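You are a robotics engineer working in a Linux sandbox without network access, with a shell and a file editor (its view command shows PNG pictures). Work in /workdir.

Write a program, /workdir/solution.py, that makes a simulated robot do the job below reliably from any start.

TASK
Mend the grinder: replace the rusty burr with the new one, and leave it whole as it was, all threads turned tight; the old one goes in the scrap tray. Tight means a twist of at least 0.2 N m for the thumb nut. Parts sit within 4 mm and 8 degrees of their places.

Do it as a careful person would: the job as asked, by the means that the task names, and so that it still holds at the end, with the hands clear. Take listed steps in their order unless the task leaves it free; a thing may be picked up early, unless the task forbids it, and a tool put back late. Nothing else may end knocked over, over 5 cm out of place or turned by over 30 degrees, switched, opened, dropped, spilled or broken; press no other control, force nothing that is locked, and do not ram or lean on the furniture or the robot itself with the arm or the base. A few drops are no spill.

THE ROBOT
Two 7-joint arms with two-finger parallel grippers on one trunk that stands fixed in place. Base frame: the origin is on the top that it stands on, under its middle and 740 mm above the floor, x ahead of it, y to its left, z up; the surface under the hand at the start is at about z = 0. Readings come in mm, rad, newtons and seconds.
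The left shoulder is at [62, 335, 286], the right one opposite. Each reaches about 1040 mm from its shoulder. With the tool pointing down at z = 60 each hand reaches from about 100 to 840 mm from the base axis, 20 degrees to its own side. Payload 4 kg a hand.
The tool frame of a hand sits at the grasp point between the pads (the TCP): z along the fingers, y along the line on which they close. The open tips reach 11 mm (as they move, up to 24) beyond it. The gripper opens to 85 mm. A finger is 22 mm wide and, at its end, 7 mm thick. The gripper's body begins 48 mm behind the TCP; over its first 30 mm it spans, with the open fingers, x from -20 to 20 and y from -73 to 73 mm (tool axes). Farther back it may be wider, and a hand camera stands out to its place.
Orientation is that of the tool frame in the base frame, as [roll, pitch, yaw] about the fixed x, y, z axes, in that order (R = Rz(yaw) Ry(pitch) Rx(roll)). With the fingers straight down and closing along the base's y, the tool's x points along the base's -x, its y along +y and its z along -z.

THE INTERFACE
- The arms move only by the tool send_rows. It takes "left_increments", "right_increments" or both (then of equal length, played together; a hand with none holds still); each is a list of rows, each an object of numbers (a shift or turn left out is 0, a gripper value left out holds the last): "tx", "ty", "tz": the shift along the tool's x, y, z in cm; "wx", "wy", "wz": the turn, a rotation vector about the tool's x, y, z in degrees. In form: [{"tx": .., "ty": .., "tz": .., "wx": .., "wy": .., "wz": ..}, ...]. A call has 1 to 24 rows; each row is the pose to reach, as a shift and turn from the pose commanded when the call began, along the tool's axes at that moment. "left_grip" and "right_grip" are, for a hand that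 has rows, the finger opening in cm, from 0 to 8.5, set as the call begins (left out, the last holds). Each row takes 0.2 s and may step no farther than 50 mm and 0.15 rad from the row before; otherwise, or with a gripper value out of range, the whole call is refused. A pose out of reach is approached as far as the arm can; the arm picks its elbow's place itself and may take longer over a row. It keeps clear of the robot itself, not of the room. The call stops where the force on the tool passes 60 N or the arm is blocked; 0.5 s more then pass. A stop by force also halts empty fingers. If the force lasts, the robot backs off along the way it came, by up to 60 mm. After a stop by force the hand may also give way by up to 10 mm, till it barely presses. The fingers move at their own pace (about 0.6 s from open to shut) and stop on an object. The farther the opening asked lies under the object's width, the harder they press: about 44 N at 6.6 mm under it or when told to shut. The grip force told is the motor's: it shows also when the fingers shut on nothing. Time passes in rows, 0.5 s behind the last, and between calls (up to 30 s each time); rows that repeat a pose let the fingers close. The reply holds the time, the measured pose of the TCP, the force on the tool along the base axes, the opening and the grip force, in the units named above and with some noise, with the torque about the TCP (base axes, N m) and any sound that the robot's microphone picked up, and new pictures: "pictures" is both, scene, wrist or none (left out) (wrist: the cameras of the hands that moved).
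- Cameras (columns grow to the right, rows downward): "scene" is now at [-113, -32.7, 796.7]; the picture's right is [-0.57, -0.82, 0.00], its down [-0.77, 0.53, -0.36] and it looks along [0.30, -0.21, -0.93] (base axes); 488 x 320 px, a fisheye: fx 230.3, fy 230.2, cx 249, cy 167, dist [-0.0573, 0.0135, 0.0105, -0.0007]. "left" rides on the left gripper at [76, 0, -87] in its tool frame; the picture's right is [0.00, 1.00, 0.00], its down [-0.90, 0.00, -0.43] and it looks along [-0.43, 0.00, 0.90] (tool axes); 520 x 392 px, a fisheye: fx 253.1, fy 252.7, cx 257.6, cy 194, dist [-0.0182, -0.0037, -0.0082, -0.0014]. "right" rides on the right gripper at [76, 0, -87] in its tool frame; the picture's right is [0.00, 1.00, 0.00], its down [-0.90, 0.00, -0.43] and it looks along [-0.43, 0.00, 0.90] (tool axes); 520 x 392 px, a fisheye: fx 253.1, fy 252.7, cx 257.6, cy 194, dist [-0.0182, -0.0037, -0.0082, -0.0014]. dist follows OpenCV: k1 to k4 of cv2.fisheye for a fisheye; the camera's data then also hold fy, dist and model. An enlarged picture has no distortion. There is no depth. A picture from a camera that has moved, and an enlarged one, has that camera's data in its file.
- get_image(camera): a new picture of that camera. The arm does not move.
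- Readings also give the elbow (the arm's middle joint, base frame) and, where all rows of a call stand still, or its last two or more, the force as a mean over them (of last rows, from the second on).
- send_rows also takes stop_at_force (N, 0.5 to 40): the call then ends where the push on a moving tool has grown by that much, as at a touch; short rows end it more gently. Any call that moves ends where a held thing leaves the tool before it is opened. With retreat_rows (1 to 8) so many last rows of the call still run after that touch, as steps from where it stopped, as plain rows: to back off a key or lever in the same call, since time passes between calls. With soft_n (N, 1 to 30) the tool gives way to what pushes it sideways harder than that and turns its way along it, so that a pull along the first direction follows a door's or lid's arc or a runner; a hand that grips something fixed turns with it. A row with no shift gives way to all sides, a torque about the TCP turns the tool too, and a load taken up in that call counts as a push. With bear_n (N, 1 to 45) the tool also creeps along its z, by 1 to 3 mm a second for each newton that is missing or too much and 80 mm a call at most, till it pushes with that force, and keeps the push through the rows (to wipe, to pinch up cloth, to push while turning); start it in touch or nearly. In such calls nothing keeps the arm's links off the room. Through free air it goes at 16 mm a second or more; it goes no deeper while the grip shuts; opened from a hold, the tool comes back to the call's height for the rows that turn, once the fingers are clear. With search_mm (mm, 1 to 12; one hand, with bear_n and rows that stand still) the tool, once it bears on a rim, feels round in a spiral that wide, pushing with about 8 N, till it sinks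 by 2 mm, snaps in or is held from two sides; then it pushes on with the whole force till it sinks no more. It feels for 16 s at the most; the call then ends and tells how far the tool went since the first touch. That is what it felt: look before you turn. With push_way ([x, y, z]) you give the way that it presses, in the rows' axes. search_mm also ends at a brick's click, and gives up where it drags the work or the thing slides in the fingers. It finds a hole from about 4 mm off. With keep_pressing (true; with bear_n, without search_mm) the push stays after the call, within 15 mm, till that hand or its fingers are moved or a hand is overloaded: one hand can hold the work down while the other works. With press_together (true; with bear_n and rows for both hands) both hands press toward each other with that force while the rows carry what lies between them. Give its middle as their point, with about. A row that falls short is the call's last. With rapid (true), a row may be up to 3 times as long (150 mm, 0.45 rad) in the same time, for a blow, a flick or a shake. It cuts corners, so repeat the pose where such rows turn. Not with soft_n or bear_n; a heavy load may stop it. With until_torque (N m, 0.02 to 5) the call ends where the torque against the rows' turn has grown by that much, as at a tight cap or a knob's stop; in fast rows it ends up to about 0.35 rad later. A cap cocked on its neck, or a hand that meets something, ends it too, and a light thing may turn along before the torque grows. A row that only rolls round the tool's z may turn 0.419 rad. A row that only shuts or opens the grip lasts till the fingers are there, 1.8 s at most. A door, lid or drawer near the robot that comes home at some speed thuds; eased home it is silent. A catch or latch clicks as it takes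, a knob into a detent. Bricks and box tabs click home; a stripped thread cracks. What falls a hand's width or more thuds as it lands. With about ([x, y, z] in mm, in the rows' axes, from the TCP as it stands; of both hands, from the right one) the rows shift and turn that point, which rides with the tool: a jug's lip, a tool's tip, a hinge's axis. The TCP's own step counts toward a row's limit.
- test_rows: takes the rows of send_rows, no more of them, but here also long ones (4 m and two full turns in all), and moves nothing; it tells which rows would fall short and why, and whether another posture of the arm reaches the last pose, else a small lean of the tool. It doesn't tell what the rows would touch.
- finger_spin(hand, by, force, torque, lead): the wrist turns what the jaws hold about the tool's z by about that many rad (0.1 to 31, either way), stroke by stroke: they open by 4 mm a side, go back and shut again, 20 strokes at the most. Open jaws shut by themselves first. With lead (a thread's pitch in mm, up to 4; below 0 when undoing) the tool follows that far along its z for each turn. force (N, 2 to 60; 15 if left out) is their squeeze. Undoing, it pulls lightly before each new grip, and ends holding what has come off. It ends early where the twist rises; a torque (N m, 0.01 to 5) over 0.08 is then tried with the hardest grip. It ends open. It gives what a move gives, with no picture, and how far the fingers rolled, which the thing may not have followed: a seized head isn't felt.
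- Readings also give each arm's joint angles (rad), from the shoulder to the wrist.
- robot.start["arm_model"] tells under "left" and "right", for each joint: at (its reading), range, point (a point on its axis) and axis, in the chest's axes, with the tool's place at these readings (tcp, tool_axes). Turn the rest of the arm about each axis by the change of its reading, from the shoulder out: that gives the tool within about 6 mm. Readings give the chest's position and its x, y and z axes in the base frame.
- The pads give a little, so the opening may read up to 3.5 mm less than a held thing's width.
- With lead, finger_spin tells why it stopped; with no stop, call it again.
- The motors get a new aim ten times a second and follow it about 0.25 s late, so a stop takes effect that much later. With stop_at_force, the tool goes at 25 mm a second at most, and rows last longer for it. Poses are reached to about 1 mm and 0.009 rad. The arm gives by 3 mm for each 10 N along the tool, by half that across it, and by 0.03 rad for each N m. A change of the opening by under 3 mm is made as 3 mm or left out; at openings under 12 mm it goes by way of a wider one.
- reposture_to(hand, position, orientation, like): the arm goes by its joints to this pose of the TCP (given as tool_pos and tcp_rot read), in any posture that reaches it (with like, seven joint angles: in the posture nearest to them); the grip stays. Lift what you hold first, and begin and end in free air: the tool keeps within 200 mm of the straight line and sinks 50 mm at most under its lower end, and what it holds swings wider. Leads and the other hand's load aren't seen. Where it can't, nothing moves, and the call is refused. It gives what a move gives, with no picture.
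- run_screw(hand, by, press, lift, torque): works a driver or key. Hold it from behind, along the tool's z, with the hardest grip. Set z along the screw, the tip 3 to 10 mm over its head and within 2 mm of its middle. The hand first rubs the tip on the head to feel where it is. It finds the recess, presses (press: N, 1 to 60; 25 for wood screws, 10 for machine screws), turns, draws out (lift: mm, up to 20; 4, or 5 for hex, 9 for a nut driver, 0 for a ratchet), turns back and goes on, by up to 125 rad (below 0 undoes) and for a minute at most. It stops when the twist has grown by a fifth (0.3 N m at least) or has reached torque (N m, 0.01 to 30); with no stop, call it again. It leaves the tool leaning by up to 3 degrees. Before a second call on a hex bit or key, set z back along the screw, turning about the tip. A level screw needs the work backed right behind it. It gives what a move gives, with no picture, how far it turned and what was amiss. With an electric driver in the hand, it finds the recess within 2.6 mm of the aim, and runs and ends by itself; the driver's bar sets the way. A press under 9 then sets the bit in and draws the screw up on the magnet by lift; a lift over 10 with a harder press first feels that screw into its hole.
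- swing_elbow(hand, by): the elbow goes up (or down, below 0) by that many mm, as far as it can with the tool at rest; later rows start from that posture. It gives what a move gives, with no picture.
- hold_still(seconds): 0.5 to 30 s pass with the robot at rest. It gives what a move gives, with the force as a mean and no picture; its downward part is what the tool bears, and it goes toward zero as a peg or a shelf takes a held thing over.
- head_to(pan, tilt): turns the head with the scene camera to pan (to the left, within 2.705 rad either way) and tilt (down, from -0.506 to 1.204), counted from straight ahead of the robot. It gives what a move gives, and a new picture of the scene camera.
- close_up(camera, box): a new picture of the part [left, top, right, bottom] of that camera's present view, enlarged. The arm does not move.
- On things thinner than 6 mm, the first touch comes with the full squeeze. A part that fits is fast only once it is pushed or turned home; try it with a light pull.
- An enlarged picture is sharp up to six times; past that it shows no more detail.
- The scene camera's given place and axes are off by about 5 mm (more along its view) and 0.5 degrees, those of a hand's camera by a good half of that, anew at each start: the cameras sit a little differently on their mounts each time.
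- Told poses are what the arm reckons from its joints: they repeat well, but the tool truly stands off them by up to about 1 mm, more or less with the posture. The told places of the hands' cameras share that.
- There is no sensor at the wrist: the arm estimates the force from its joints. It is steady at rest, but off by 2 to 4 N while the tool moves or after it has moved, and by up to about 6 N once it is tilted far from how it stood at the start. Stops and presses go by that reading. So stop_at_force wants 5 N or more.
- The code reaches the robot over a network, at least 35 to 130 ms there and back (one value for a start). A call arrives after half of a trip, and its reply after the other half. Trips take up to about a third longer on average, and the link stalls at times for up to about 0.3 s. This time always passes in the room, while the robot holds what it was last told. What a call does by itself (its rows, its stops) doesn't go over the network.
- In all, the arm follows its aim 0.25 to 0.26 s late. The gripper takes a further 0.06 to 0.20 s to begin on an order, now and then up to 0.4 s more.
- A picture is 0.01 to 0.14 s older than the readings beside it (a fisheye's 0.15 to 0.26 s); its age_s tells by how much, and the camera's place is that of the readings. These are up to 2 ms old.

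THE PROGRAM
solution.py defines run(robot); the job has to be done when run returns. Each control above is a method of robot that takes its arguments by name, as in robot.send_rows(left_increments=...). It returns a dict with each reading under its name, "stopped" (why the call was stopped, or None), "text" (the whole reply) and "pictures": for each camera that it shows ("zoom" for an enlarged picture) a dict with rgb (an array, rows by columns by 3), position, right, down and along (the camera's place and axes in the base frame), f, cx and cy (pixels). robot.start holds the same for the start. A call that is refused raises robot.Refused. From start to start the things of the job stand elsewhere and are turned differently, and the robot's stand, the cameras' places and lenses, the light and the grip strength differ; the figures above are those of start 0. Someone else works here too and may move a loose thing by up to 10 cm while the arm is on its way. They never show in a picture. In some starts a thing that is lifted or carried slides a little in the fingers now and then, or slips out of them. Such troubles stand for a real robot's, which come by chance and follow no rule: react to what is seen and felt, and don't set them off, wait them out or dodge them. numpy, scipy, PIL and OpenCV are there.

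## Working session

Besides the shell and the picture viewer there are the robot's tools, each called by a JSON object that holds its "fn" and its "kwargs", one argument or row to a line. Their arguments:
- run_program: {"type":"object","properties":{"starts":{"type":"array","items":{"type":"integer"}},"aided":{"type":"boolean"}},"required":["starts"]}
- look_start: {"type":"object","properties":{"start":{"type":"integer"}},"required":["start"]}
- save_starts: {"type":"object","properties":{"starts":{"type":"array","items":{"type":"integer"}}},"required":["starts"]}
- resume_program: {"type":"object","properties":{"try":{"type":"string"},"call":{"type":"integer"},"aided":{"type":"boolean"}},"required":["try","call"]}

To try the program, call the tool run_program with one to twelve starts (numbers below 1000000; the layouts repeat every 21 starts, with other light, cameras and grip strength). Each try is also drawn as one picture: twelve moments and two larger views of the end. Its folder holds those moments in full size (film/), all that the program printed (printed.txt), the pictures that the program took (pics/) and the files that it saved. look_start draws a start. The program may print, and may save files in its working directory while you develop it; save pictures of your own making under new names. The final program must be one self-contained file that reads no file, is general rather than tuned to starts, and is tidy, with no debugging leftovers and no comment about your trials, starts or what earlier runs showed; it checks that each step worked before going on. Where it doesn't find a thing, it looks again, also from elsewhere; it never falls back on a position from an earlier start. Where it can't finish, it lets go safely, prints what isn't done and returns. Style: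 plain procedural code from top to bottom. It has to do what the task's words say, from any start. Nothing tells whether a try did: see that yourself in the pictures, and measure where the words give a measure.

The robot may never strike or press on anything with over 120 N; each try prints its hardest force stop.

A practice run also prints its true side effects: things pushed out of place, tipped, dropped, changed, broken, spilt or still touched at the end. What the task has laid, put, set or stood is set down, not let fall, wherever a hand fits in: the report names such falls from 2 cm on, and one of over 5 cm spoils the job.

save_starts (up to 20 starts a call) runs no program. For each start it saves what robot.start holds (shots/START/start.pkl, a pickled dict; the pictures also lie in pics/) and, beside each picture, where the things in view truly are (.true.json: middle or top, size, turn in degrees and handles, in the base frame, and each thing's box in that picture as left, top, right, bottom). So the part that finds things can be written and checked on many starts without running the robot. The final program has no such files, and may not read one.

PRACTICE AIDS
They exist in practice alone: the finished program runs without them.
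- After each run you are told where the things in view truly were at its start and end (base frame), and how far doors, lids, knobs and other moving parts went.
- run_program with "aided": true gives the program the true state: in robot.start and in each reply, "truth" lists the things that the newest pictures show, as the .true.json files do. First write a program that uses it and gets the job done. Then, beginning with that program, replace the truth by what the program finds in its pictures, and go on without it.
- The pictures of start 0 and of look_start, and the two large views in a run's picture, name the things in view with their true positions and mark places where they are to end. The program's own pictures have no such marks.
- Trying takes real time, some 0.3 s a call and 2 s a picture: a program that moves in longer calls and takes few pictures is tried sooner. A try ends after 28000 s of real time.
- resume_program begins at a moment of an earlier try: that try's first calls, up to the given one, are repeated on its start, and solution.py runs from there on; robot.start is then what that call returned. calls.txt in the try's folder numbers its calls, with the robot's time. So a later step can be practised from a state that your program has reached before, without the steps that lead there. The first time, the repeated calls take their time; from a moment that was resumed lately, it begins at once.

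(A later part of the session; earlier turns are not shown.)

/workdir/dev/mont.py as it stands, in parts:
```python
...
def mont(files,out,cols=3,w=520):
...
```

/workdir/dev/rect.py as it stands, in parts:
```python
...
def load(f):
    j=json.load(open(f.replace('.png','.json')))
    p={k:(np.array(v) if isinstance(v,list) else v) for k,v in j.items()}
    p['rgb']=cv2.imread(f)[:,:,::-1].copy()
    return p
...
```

```bash
cd /workdir; ls; ls dev runs; cat dev/m0.py
```

```text
dev
pics
runs
shots
solution.py
start0
dev:
ba.py
base.py
m0.py
mont.py
rect.py

runs:
003_start0
004_start0
005_start0
006_start0
007_start0
008_start0
009_start0
010_start0
011_start0
012_start0
013_start13
013_start2
013_start6
from types import SimpleNamespace

import cv2
import numpy as np
from scipy.spatial.transform import Rotation

S = SimpleNamespace()


def shift(x=0.0, y=0.0, z=0.0):
    T = np.eye(4)
    T[:3, 3] = x, y, z
    return T


def turn(axis, degrees):
    T = np.eye(4)
    T[:3, :3] = Rotation.from_euler(axis, degrees, degrees=True).as_matrix()
    return T


def apply(T, points):
    return np.asarray(points, float) @ T[:3, :3].T + T[:3, 3]


def wrap(degrees):
    return (degrees + 180) % 360 - 180


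def heading(T):
    return np.degrees(np.arctan2(T[1, 0], T[0, 0]))


def hand_pose(position, yaw, lean=0.0):
    return shift(*position) @ turn("z", yaw) @ turn("x", 180) @ turn("y", lean)


def hand_yaw(T):
    return np.degrees(np.arctan2(T[0, 1], -T[1, 1]))


def blend(A, B, share):
    T = np.eye(4)
    between = Rotation.from_matrix(A[:3, :3].T @ B[:3, :3]).as_rotvec()
    T[:3, :3] = A[:3, :3] @ Rotation.from_rotvec(between * share).as_matrix()
    T[:3, 3] = A[:3, 3] + (B[:3, 3] - A[:3, 3]) * share
    return T


def gap(A, B):
    return np.linalg.norm(A[:3, 3] - B[:3, 3]), np.degrees(Rotation.from_matrix(A[:3, :3].T @ B[:3, :3]).magnitude())


def tool(hand):
    T = shift(*S.now[hand + "_tool_pos"])
    T[:3, :3] = Rotation.from_euler("xyz", S.now[hand + "_tcp_rot"]).as_matrix()
    return T


def opening(hand):
    return S.now[hand + "_gripper_width"]


def send(hand, poses, **options):
    for first in range(0, len(poses), 24):
        batch = poses[first:first + 24]
        rows = []
        for T in batch:
            step = np.linalg.inv(S.aim[hand]) @ T
            spin = Rotation.from_matrix(step[:3, :3]).as_rotvec(degrees=True)
            rows.append(dict(zip(("tx", "ty", "tz", "wx", "wy", "wz"), map(float, [*step[:3, 3] / 10, *spin]))))
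        S.now = S.robot.send_rows(**{hand + "_increments": rows}, **options)
        if S.now["stopped"] or gap(batch[-1], tool(hand))[0] > 8:
            S.aim[hand] = tool(hand)
            return S.now["stopped"] or "fell short"
        S.aim[hand] = batch[-1]
    return None


def steps(A, B, stride=40.0, swing=7.5):
    distance, angle = gap(A, B)
    count = int(max(1, np.ceil(distance / stride), np.ceil(angle / swing)))
    return [blend(A, B, (i + 1) / count) for i in range(count)]


def move(hand, T, stride=40.0, **options):
    return send(hand, steps(S.aim[hand], T, stride), **options)


def grip(hand, width):
    send(hand, [S.aim[hand]], **{hand + "_grip": width / 10})


def bearing(hand, position):
    offset = np.asarray(position)[:2] - S.shoulder[hand][:2]
    return np.hypot(*offset), np.degrees(np.arctan2(offset[1], offset[0]))


def twist_of(hand, T):
    return wrap(hand_yaw(T) - bearing(hand, T[:3, 3])[1])


def twist_now(hand):
    joint = np.degrees(S.now[hand + "_joint angles"][6]) * S.roll_sign[hand]
    return joint + wrap(twist_of(hand, S.aim[hand]) - joint)


def arc(hand, T):
    A = S.aim[hand]
    start = np.array([*bearing(hand, A[:3, 3]), twist_now(hand), A[2, 3]])
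    end = np.array([*bearing(hand, T[:3, 3]), twist_of(hand, T), T[2, 3]])
    leans = [turn("z", -hand_yaw(P)) @ shift(*-P[:3, 3]) @ P for P in (A, T)]
    poses = []
    for share in np.linspace(0, 1, 25):
        radius, azimuth, twist, z = start + (end - start) * share
        x, y = S.shoulder[hand][:2] + radius * np.array([np.cos(np.radians(azimuth)), np.sin(np.radians(azimuth))])
        poses.append(shift(x, y, z) @ turn("z", azimuth + twist) @ blend(*leans, share))
    return poses


def paced(poses, stride=40.0, swing=7.5):
    cost = np.cumsum([0] + [max(d / stride, a / swing) + 1e-6 for d, a in map(gap, poses, poses[1:])])
    marks = np.linspace(0, cost[-1], int(np.ceil(cost[-1])) + 1)[1:]
    places = np.interp(marks, cost, np.arange(len(poses)))
    return [blend(poses[min(int(p), len(poses) - 2)], poses[min(int(p), len(poses) - 2) + 1], p - min(int(p), len(poses) - 2)) for p in places]


def setup(robot):
    S.robot, S.now = robot, robot.start
    S.shoulder = {"left": np.array([60, 330, 286.]), "right": np.array([60, -330, 286.])}
    S.roll_sign = {"left": -1, "right": 1}
    S.aim = {h: tool(h) for h in S.shoulder}


def hop(hand, T, z=300):
    poses = arc(hand, T)
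    for P in poses: P[2, 3] = max(P[2, 3], z)
    return send(hand, paced([S.aim[hand]] + poses + [T]))


def zoom(cam, P, rad):
    hand = cam
    C = tool(hand) @ shift(76, 0, -87)
    pic = dict(S.lens[cam]); R = tool(hand)[:3, :3]
    pic.update(position=C[:3, 3], right=R @ [0, 1, 0], down=R @ [-.903, 0, -.429], along=R @ [-.429, 0, .903])
    u, v = proj(pic, P)[0]
    r = rad * pic['f'] / np.linalg.norm(np.array(P) - pic['position'])
    box = [int(max(0, u - r)), int(max(0, v - r)), int(min(520, u + r)), int(min(392, v + r))]
    r = S.robot.close_up(camera=cam, box=box)
    return r['pictures']['zoom']


def proj(pic, P):
    P = np.atleast_2d(P) - pic['position']
    x, y, z = P @ pic['right'], P @ pic['down'], P @ pic['along']
    if pic.get('model') == 'fisheye':
        r = np.hypot(x, y) + 1e-9; t = np.arctan2(r, z); k = pic['dist']
        td = t*(1+k[0]*t**2+k[1]*t**4+k[2]*t**6+k[3]*t**8)
        return np.column_stack([pic['cx']+pic['f']*td*x/r, pic['cy']+pic['fy']*td*y/r])
    return np.column_stack([pic['cx']+pic['f']*x/z, pic['cy']+pic.get('fy', pic['f'])*y/z])


def things():
    t = S.robot.get_image(camera='scene')['truth']
    return {x['name']: x for x in t}


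def tell(*names):
    T = things()
    print('     truth', ' | '.join(f"{n} {T[n]['centre']} {T[n]['yaw']} t{T[n]['tilt']} {T[n]['foot_top_z']}" for n in names if n in T))
    return T


def brief(h, tag=''):
    r = S.now; T = tool(h)
    extra = [l[:150] for l in r['text'].split('\n') if not any(l.startswith(k) for k in ('clock','left_','right_','chest','head','left joints','right joints'))]
    print(f"{tag:10s} t={r['clock']:.1f} p={np.round(T[:3,3],1)} yaw={hand_yaw(T):.1f} z={np.round(T[:2,2],3)} F={r[h+'_contact_force']} M={r[h+'_moment'][2]} w={r[h+'_gripper_width']} j7={r[h+'_joint angles'][6]} {extra or ''}")
```

```bash
cd /workdir; cat dev/rect.py dev/mont.py; cat dev/ba.py | head -60; cat solution.py | tail -80
```

```text
import json,cv2,numpy as np,sys
def load(f):
    j=json.load(open(f.replace('.png','.json')))
    p={k:(np.array(v) if isinstance(v,list) else v) for k,v in j.items()}
    p['rgb']=cv2.imread(f)[:,:,::-1].copy()
    return p
sys.path.insert(0,'/workdir/dev')
from base import proj
def rect(p,c,z,yaw,half=(20,20),s=14,grid=5):
    a=np.radians(yaw); u=np.array([np.cos(a),np.sin(a),0]); v=np.array([np.sin(a),-np.cos(a),0])
    xs=np.arange(-half[0],half[0],1/s); ys=np.arange(-half[1],half[1],1/s)
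    X,Y=np.meshgrid(xs,ys)
    P=np.array([*c,z])+X[...,None]*u+Y[...,None]*v
    q=proj(p,P.reshape(-1,3)).reshape(*X.shape,2).astype(np.float32)
    im=cv2.remap(p['rgb'],q[...,0],q[...,1],cv2.INTER_CUBIC)[:,:,::-1].copy()
    o=im.copy()
    for g in np.arange(-200,200,grid):
        cv2.line(o,(int((g+half[0])*s),0),(int((g+half[0])*s),5000),(0,255,0) if g else (0,0,255),1)
        cv2.line(o,(0,int((g+half[1])*s)),(5000,int((g+half[1])*s)),(0,255,0) if g else (0,0,255),1)
    return cv2.addWeighted(im,.7,o,.3,0)
import sys,cv2,numpy as np,glob,os
def mont(files,out,cols=3,w=520):
    ims=[]
    for f in files:
        im=cv2.imread(f) if isinstance(f,str) else f
        s=w/im.shape[1]
        im=cv2.resize(im,None,fx=s,fy=s,interpolation=cv2.INTER_CUBIC if s>1 else cv2.INTER_AREA)
        if isinstance(f,str): cv2.putText(im,'/'.join(f.split('/')[-3:]).replace('pics/',''),(5,18),0,0.5,(0,255,0),1)
        ims.append(im)
    rows=[]
    for i in range(0,len(ims),cols):
        r=ims[i:i+cols]; h=max(x.shape[0] for x in r)
        row=np.zeros((h,cols*w,3),np.uint8)
        for k,x in enumerate(r): row[:x.shape[0],k*w:k*w+x.shape[1]]=x[:,:w]
        rows.append(row)
    cv2.imwrite(out,np.vstack(rows))
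if __name__=='__main__':
    mont(sys.argv[4:],sys.argv[1],int(sys.argv[2]),int(sys.argv[3]))
import sys,pickle; sys.path.insert(0,'/workdir/dev')
from m0 import *
from scipy.optimize import least_squares
def cam(p):
    C=np.eye(4); C[:3,:3]=Rotation.from_matrix(np.column_stack([p['right'],p['down'],p['along']])).as_matrix(); C[:3,3]=p['position']; return C
def small(x):
    T=shift(*x[:3]); T[:3,:3]=Rotation.from_rotvec(x[3:6],degrees=True).as_matrix(); return T
def ba(run,verbose=True):
    d=[x for x in pickle.load(open(run+'/views.pkl','rb')) if x[0]=='grinder']
    c=d[0][2][:2,3]
    s=1.5;H=260
    X,Y=np.meshgrid(np.arange(-H,H,1/s),np.arange(-H,H,1/s))
    P=np.stack([X+c[0],Y+c[1],0*X],-1)
    O=[];M=[];Q=[]
    for _,p,T,w,j in d:
        q=proj(p,P.reshape(-1,3)).reshape(*X.shape,2).astype(np.float32)
        im=cv2.remap(p['rgb'],q[...,0],q[...,1],cv2.INTER_CUBIC).astype(np.float32)
        r,g,b=[cv2.GaussianBlur(im[...,k],(0,0),1.5)+1 for k in range(3)]
        m=(g/r>.72)&(g/r<.92)&(b/r>.4)&(b/r<.75)&(r>80)
        m=cv2.erode(m.astype(np.uint8),np.ones((41,41),np.uint8))
        L=np.log(im.sum(2)+10); L=cv2.GaussianBlur(L,(0,0),1.2)-cv2.GaussianBlur(L,(0,0),5)
        O.append(L);M.append(m);Q.append(q)
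    obs=[]
    for i in range(len(d)):
      for j in range(i+1,len(d)):
        for v in range(40,len(X)-40,30):
          for u in range(40,len(X)-40,30):
            if not(M[i][v,u] and M[j][v,u]): continue
            t=O[i][v-18:v+19,u-18:u+19]; w=O[j][v-33:v+34,u-33:u+34]
            r=cv2.matchTemplate(w,t,cv2.TM_CCOEFF_NORMED); _,mx,_,(a,b)=cv2.minMaxLoc(r)
            if mx<0.7 or min(a,b)<1 or max(a,b)>29: continue
            g=np.array([r[b,a+1]-r[b,a-1],r[b+1,a]-r[b-1,a]])/2
            Hs=-np.array([[r[b,a+1]+r[b,a-1]-2*mx,(r[b+1,a+1]+r[b-1,a-1]-r[b+1,a-1]-r[b-1,a+1])/4],[0,r[b+1,a]+r[b-1,a]-2*mx]]);Hs[1,0]=Hs[0,1]
            e,V=np.linalg.eigh(Hs)
            if e[0]<=0.003: continue
            o=np.linalg.solve(Hs,g)
            if abs(o).max()>1.5: continue
            pj=P[v,u]+np.array([a-15+o[0],b-15+o[1],0])/s
            obs.append((i,j,*proj(d[i][1],P[v,u])[0],*proj(d[j][1],pj)[0],*(V*np.sqrt(e/e[1])).T.ravel()))
    obs=np.array(obs); I=obs[:,0].astype(int);J=obs[:,1].astype(int)
    Cs=np.array([cam(x[1]) for x in d]); K=np.array([[x[1]['f'],x[1]['cx'],x[1]['cy']] for x in d])
    def res(x,n):
        C=Cs@small(x)
        if n>8:
            C=C.copy()
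            for k in range(len(d)): 
                e=x[8+6*k:14+6*k]; t=d[k][2][:3,3]; C[k]=shift(*t)@small(e)@shift(*-t)@C[k]
        def back(I,uv):
            r=np.column_stack([(uv-K[I,1:])/K[I,:1]/(1+x[6]/100),np.ones(len(I))]); r=np.einsum('nij,nj->ni',C[I,:3,:3],r); o=C[I,:3,3]
            return (o+r*((x[7]-o[:,2])/r[:,2])[:,None])[:,:2]
        e=back(I,obs[:,2:4])-back(J,obs[:,4:6])
        out=np.einsum('nij,nj->ni',obs[:,6:10].reshape(-1,2,2),e).ravel()
        return np.r_[out,x[8:]*np.tile([1,1,1,8,8,8],len(d))[:len(x)-8]*0.5]
    out={}
    for name,free in [('mount',[0,1,2,3,4,5]),('+f',[0,1,2,3,4,5,6]),('+f+z',list(range(8))),('+poses',list(range(7))+list(range(8,8+6*len(d))))]:
        n=max(8,max(free)+1)
        def f(y):
            x=np.zeros(n);x[free]=y;return res(x,n)
        r=least_squares(f,np.zeros(len(free)),loss='cauchy',f_scale=0.3)
        x=np.zeros(n);x[free]=r.x; out[name]=x

def zoom(cam, P, rad):
    hand = cam
    C = tool(hand) @ shift(76, 0, -87)
    pic = dict(S.lens[cam]); R = tool(hand)[:3, :3]
    pic.update(position=C[:3, 3], right=R @ [0, 1, 0], down=R @ [-.903, 0, -.429], along=R @ [-.429, 0, .903])
    u, v = proj(pic, P)[0]
    r = rad * pic['f'] / np.linalg.norm(np.array(P) - pic['position'])
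    box = [int(max(0, u - r)), int(max(0, v - r)), int(min(520, u + r)), int(min(392, v + r))]
    r = S.robot.close_up(camera=cam, box=box)
    return r['pictures']['zoom']


def proj(pic, P):
    P = np.atleast_2d(P) - pic['position']
    x, y, z = P @ pic['right'], P @ pic['down'], P @ pic['along']
    if pic.get('model') == 'fisheye':
        r = np.hypot(x, y) + 1e-9; t = np.arctan2(r, z); k = pic['dist']
        td = t*(1+k[0]*t**2+k[1]*t**4+k[2]*t**6+k[3]*t**8)
        return np.column_stack([pic['cx']+pic['f']*td*x/r, pic['cy']+pic['fy']*td*y/r])
    return np.column_stack([pic['cx']+pic['f']*x/z, pic['cy']+pic.get('fy', pic['f'])*y/z])


def things():
    t = S.robot.get_image(camera='scene')['truth']
    return {x['name']: x for x in t}


def tell(*names):
    T = things()
    print('     truth', ' | '.join(f"{n} {T[n]['centre']} {T[n]['yaw']} t{T[n]['tilt']} {T[n]['foot_top_z']}" for n in names if n in T))
    return T


def brief(h, tag=''):
    r = S.now; T = tool(h)
    extra = [l[:150] for l in r['text'].split('\n') if not any(l.startswith(k) for k in ('clock','left_','right_','chest','head','left joints','right joints'))]
    print(f"{tag:10s} t={r['clock']:.1f} p={np.round(T[:3,3],1)} yaw={hand_yaw(T):.1f} z={np.round(T[:2,2],3)} F={r[h+'_contact_force']} M={r[h+'_moment'][2]} w={r[h+'_gripper_width']} j7={r[h+'_joint angles'][6]} {extra or ''}")
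import pickle, time
def run(robot):
    setup(robot)
    S.lens = robot.start['pictures']
    h = 'left'
    T = {x['name']: x for x in robot.start['truth']}
    c = np.array(T['thumb nut']['centre'][:2]); yaw = T['bridge bar']['yaw']
    data = []
    def keep(tag, pic): data.append((tag, pic, tool(h), opening(h), S.now[h+'_joint angles']))
    hop('right', hand_pose([340, -330, 420], 0), 400); brief('right')
    hop('left', hand_pose([340, 330, 420], 0), 400); brief('left')
    S.now = robot.head_to(pan=0, tilt=1.1)
    keep('scene', S.now['pictures']['scene'])
    keep('scenez', robot.close_up(camera='scene', box=[130,60,370,300])['pictures']['zoom'])
    keep('fingers', zoom(h, apply(tool(h), [0,0,0]), 65))
    az = bearing(h, c)[1]
    for tw, z, lean, off in [(-120,240,0,0),(-60,240,0,0),(0,240,0,0),(60,240,0,0),(120,240,0,0),(90,300,0,-30),(0,300,0,-30),(-90,300,0,-30),(-90,250,35,-120),(90,250,35,-120)]:
        y = az+tw
        p = c + off*np.array([np.cos(np.radians(y)), np.sin(np.radians(y))])
        hop(h, hand_pose([*p, z], y, lean), 260); send(h, [S.aim[h]]); brief(h, f'view{tw}')
        keep('grinder', zoom(h, [*c, 130], 105))
        keep('nut', zoom(h, [*c, 170], 28))
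    hop(h, hand_pose([*c, 240], az-120), 260); grip(h, 45)
    keep('fingers', zoom(h, apply(tool(h), [0,0,0]), 45))
    pickle.dump(data, open('views.pkl', 'wb'))
    z = 188
    move(h, hand_pose([*c, z], az-120), 15)
    for k in range(10):
        grip(h, 0); brief(h, 'shut')
        if k == 0:
            for a in range(1, 9):
                move(h, hand_pose([*c, z], az-120+a*2)); S.now = robot.hold_still(seconds=0.5); brief(h, f'ang{a*2}')
                if a % 2 == 0: tell('thumb nut', 'coffee grinder')
        a0 = -104 if k == 0 else -120
        send(h, [hand_pose([*c, z], az+a) for a in np.linspace(a0, 120, 12)[1:]]); brief(h, 'turned')
        z = min(194, z+2/3)
        tell('thumb nut', 'coffee grinder')
        if k == 9: break
        grip(h, 36)
        send(h, [hand_pose([*c, z], az+a) for a in np.linspace(120, -120, 12)[1:]])
    move(h, hand_pose([*c, z+20], az+120), 2, stop_at_force=9); brief(h, 'lift')
    tell('thumb nut', 'coffee grinder')
```

```bash
cd /workdir; python3 - <<'E'
import pickle,sys,cv2
sys.path.insert(0,'dev')
from mont import mont
d=pickle.load(open('runs/013_start6/views.pkl','rb'))
ims=[x[1]['rgb'][:,:,::-1].copy() for x in d]
mont([ims[i] for i in (0,1,2,3,4,7,8,15,16,19,20,23)],'/tmp/a.png',4,400)
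print([x[0] for x in d])
E
```

```text
['scene', 'scenez', 'fingers', 'grinder', 'nut', 'grinder', 'nut', 'grinder', 'nut', 'grinder', 'nut', 'grinder', 'nut', 'grinder', 'nut', 'grinder', 'nut', 'grinder', 'nut', 'grinder', 'nut', 'grinder', 'nut', 'fingers']
```

View /tmp/a.png

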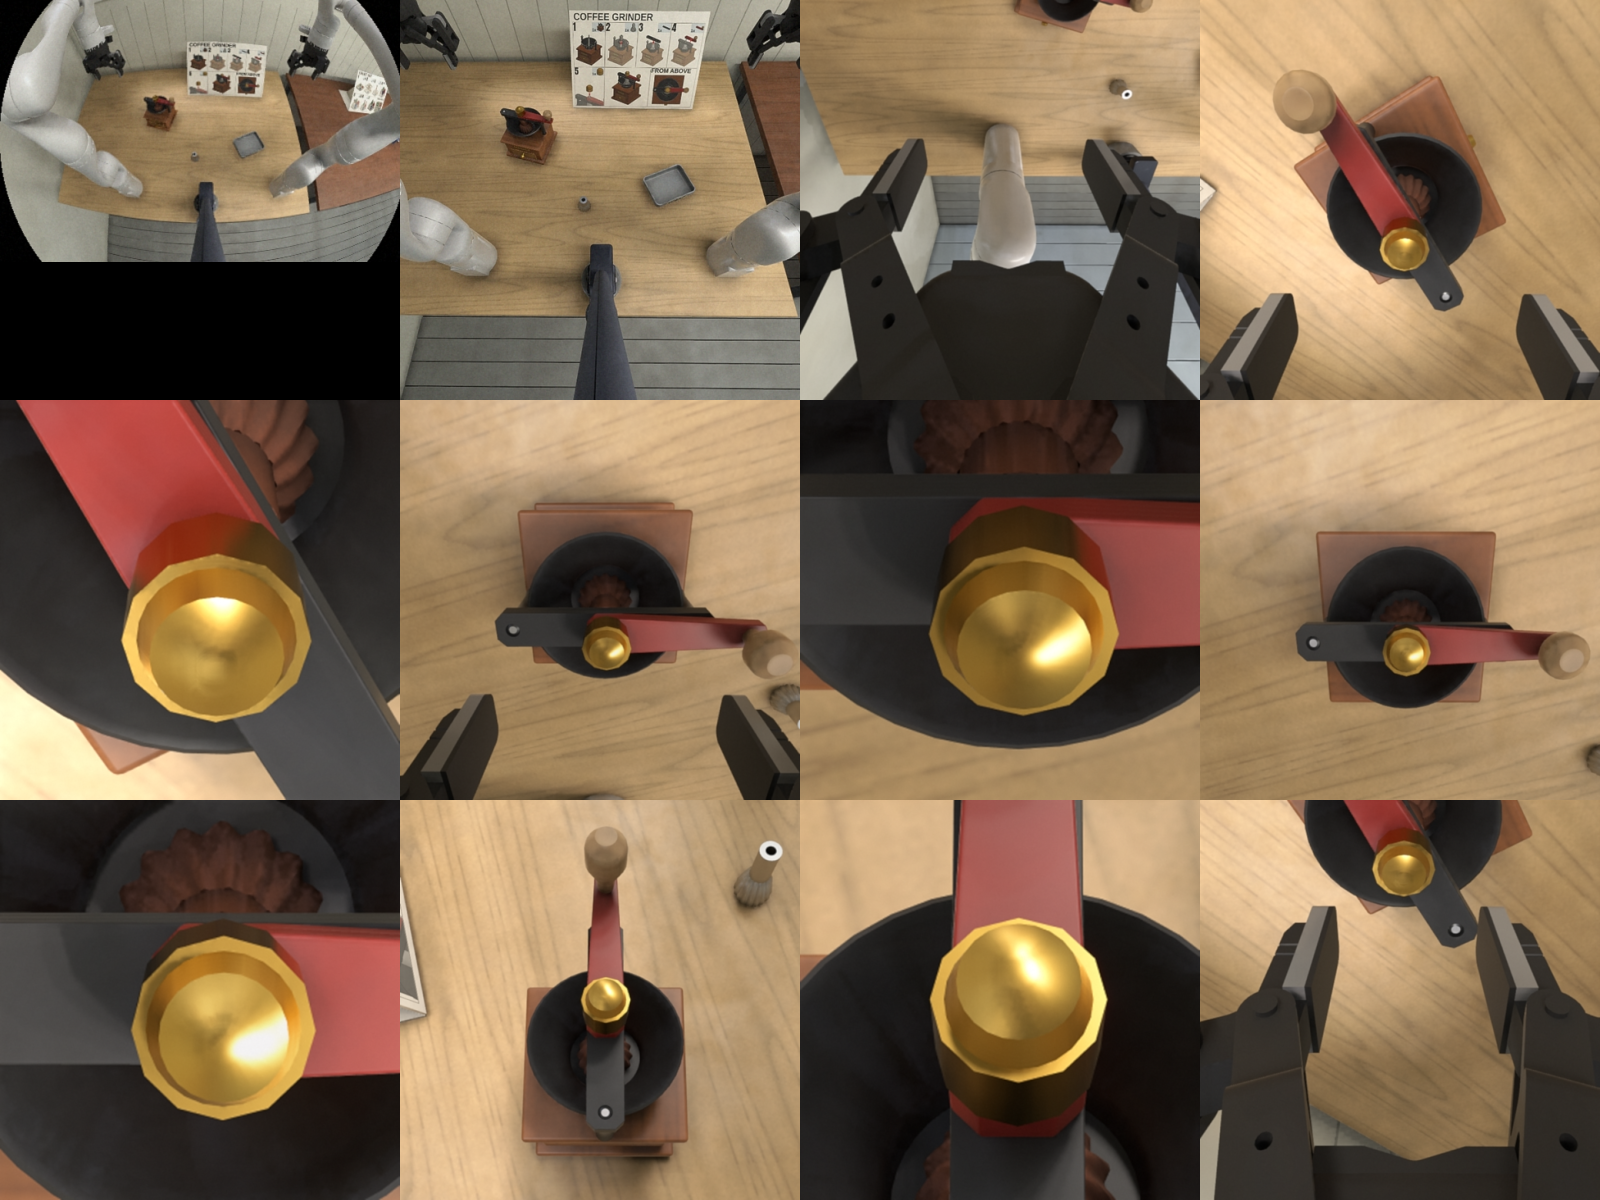

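```bash
cd /workdir; ls runs/007_start0/pics/*.png | tr '\n' ' ' | sed 's#runs/007_start0/pics/##g'; echo; ls runs/008_start0/pics/*.png | tr '\n' ' ' | sed 's#runs/008_start0/pics/##g'; P=runs/007_start0/pics; Q=runs/008_start0/pics; python3 dev/mont.py /tmp/a.png 4 400 $P/092_z*.png $P/100_z*.png $P/105_z*.png $P/112_z*.png $P/115_z*.png $P/124_z*.png $P/129_z*.png $P/137_z*.png $P/140_z*.png $P/149_z*.png $P/154_z*.png $P/166_z*.png $P/175_z*.png $P/182_z*.png $Q/207_z*.png $Q/215_z*.png
```

```text
089_scene.png 091_left.png 092_zoom.png 099_left.png 100_zoom.png 102_scene.png 104_left.png 105_zoom.png 108_left.png 109_zoom.png 111_left.png 112_zoom.png 114_left.png 115_zoom.png 116_scene.png 123_left.png 124_zoom.png 126_scene.png 128_left.png 129_zoom.png 130_left.png 131_zoom.png 133_left.png 134_zoom.png 136_left.png 137_zoom.png 139_left.png 140_zoom.png 141_scene.png 148_left.png 149_zoom.png 151_scene.png 153_left.png 154_zoom.png 155_left.png 156_zoom.png 158_left.png 159_zoom.png 161_left.png 162_zoom.png 165_left.png 166_zoom.png 167_scene.png 174_left.png 175_zoom.png 177_scene.png 179_left.png 180_zoom.png 181_left.png 182_zoom.png 185_left.png 186_zoom.png 187_left.png 188_zoom.png 189_left.png 190_zoom.png 
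195_zoom.png 203_scene.png 206_left.png 207_zoom.png 210_scene.png 211_scene.png 214_left.png 215_zoom.png 222_scene.png 225_left.png 226_zoom.png 228_scene.png 231_scene.png 234_scene.png 237_scene.png 240_scene.png 242_scene.png 245_left.png 246_zoom.png 253_scene.png 256_left.png 257_zoom.png 259_scene.png 262_scene.png 265_scene.png 268_scene.png 271_scene.png 272_scene.png 275_left.png 276_zoom.png 283_scene.png 287_scene.png 289_scene.png 292_left.png 293_zoom.png 
```

View /tmp/a.png

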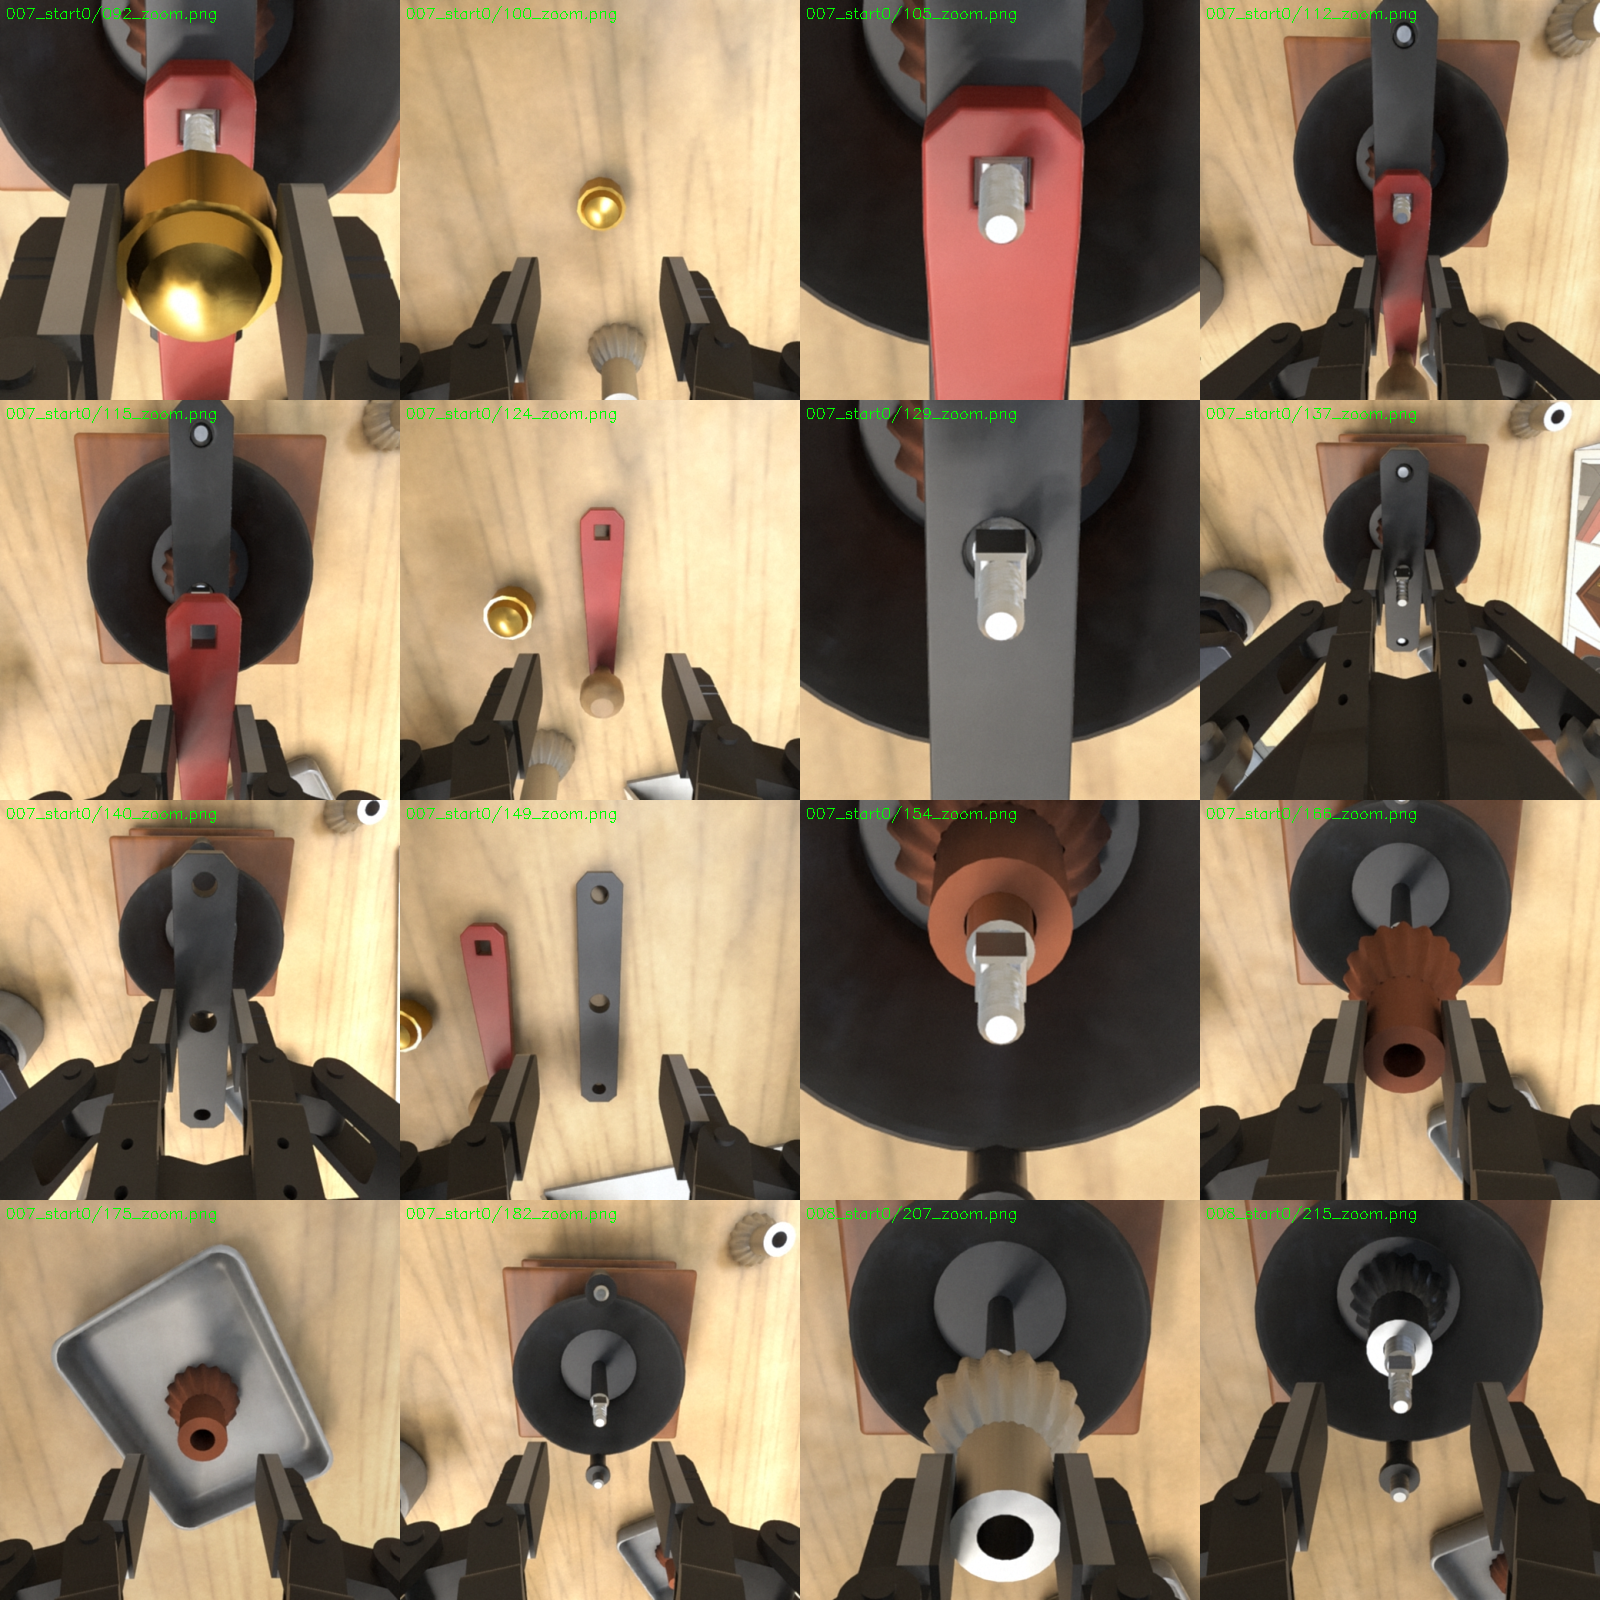

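```bash
cd /workdir; P=runs/007_start0/pics; python3 dev/mont.py /tmp/a.png 3 520 $P/186_z*.png $P/188_z*.png $P/190_z*.png; python3 - <<'E'
import json,glob,numpy as np
for k in range(21):
    T={}
    for f in glob.glob(f'/workdir/shots/{k}/pics/*.true.json')+glob.glob(f'/workdir/shots/{k}/*.true.json'):
        j=json.load(open(f)); j=j['things'] if isinstance(j,dict) else j
        for t in j: T[t['name']]=t
    if k==0: print({n:t['size'] for n,t in T.items()})
    L=T.get('leaflet')
    def dl(c):
        if not L: return -1
        a=np.radians(L['yaw']); d=np.array(c[:2])-L['centre'][:2]; u=abs(d@[np.cos(a),np.sin(a)]); v=abs(d@[-np.sin(a),np.cos(a)])
        return round(np.hypot(max(0,u-L['size'][0]/2),max(0,v-L['size'][1]/2)))
    g=T['thumb nut']['centre']; b=T.get('new burr',{}).get('centre',[0,0]); t=T.get('scrap tray',{}).get('centre',[0,0])
    print(k,'G',g[:2],T['bridge bar']['yaw'],'dl',dl(g),'B',b[:2],'dl',dl(b),'dg',round(np.hypot(b[0]-g[0],b[1]-g[1])),'T',t[:2],dl(t),'L',L and L['centre'][:2],L and L['yaw'])
E
```

```text
{'coffee grinder': [130.0, 137.0, 176.0], 'new burr': [40.0, 40.0, 48.0], 'bridge bar': [132.0, 22.0, 10.0], 'grinder crank': [106.0, 24.0, 41.0], 'thumb nut': [26.0, 26.0, 23.0], 'rusty burr': [40.0, 40.0, 48.0], 'scrap': [124.0, 94.0], 'leaflet': [420.0, 193.0, 265.0], 'scrap tray': [130.0, 100.0, 25.0]}
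0 G [260.0, 124.0] -97.0 dl 189 B [398.0, 189.0] dl 62 dg 153 T [319.0, -162.0] 170 L [572.0, -44.0] -82.0
1 G [290.0, -4.0] 57.0 dl 195 B [404.0, -174.0] dl 350 dg 205 T [552.0, 92.0] 82 L [575.0, 270.0] -1.0
2 G [204.0, 109.0] -85.0 dl 301 B [356.0, 65.0] dl 158 dg 158 T [352.0, -128.0] 196 L [623.0, 19.0] -80.0
3 G [198.0, 153.0] -113.0 dl 298 B [373.0, 70.0] dl 105 dg 194 T [230.0, -113.0] 265 L [602.0, -153.0] -81.0
4 G [248.0, 116.0] -81.0 dl 335 B [464.0, 155.0] dl 129 dg 219 T [448.0, 9.0] 122 L [652.0, -109.0] -98.0
5 G [322.0, 175.0] -43.0 dl 253 B [134.0, 21.0] dl 434 dg 243 T [360.0, -219.0] 225 L [674.0, -103.0] -86.0
6 G [428.0, 227.0] -106.0 dl 199 B [212.0, 50.0] dl 368 dg 279 T [273.0, -202.0] 303 L [674.0, -112.0] -91.0
7 G [291.0, 228.0] -89.0 dl 171 B [140.0, 5.0] dl 309 dg 269 T [286.0, -97.0] 192 L [573.0, -54.0] -76.0
8 G [308.0, 163.0] -77.0 dl 215 B [286.0, -31.0] dl 206 dg 195 T [285.0, -158.0] 216 L [598.0, -159.0] -86.0
9 G [281.0, 255.0] -35.0 dl 133 B [88.0, 229.0] dl 279 dg 195 T [163.0, -21.0] 175 L [431.0, -74.0] -95.0
10 G [305.0, 199.0] -82.0 dl 101 B [158.0, 64.0] dl 250 dg 200 T [304.0, -161.0] 108 L [506.0, -1.0] -89.0
11 G [394.0, 142.0] -95.0 dl 95 B [302.0, -14.0] dl 208 dg 181 T [211.0, 120.0] 279 L [614.0, -48.0] -82.0
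12 G [416.0, 235.0] -42.0 dl 203 B [297.0, 75.0] dl 115 dg 199 T [183.0, -124.0] 209 L [485.0, -184.0] -94.0
13 G [404.0, 56.0] -91.0 dl 111 B [280.0, 179.0] dl 238 dg 175 T [211.0, -22.0] 317 L [648.0, -77.0] -77.0
14 G [263.0, 199.0] -88.0 dl 258 B [291.0, 1.0] dl 179 dg 200 T [0, 0] 460 L [544.0, -118.0] -105.0
15 G [312.0, 233.0] -90.0 dl 167 B [285.0, 89.0] dl 163 dg 147 T [267.0, -51.0] 183 L [547.0, -73.0] -89.0
16 G [241.0, -59.0] -154.0 dl 184 B [367.0, 112.0] dl 145 dg 212 T [209.0, -249.0] 196 L [504.0, -237.0] -96.0
17 G [337.0, 185.0] -102.0 dl 206 B [227.0, -19.0] dl 323 dg 232 T [405.0, -152.0] 171 L [663.0, -73.0] -80.0
18 G [397.0, 85.0] -106.0 dl 203 B [124.0, -92.0] dl 459 dg 325 T [404.0, -103.0] 179 L [682.0, -91.0] -95.0
19 G [365.0, 114.0] -138.0 dl 184 B [194.0, -154.0] dl 310 dg 318 T [370.0, -128.0] 140 L [605.0, -158.0] -99.0
20 G [362.0, 194.0] -119.0 dl 267 B [336.0, -127.0] dl 218 dg 322 T [215.0, -204.0] 335 L [647.0, -198.0] -93.0
```

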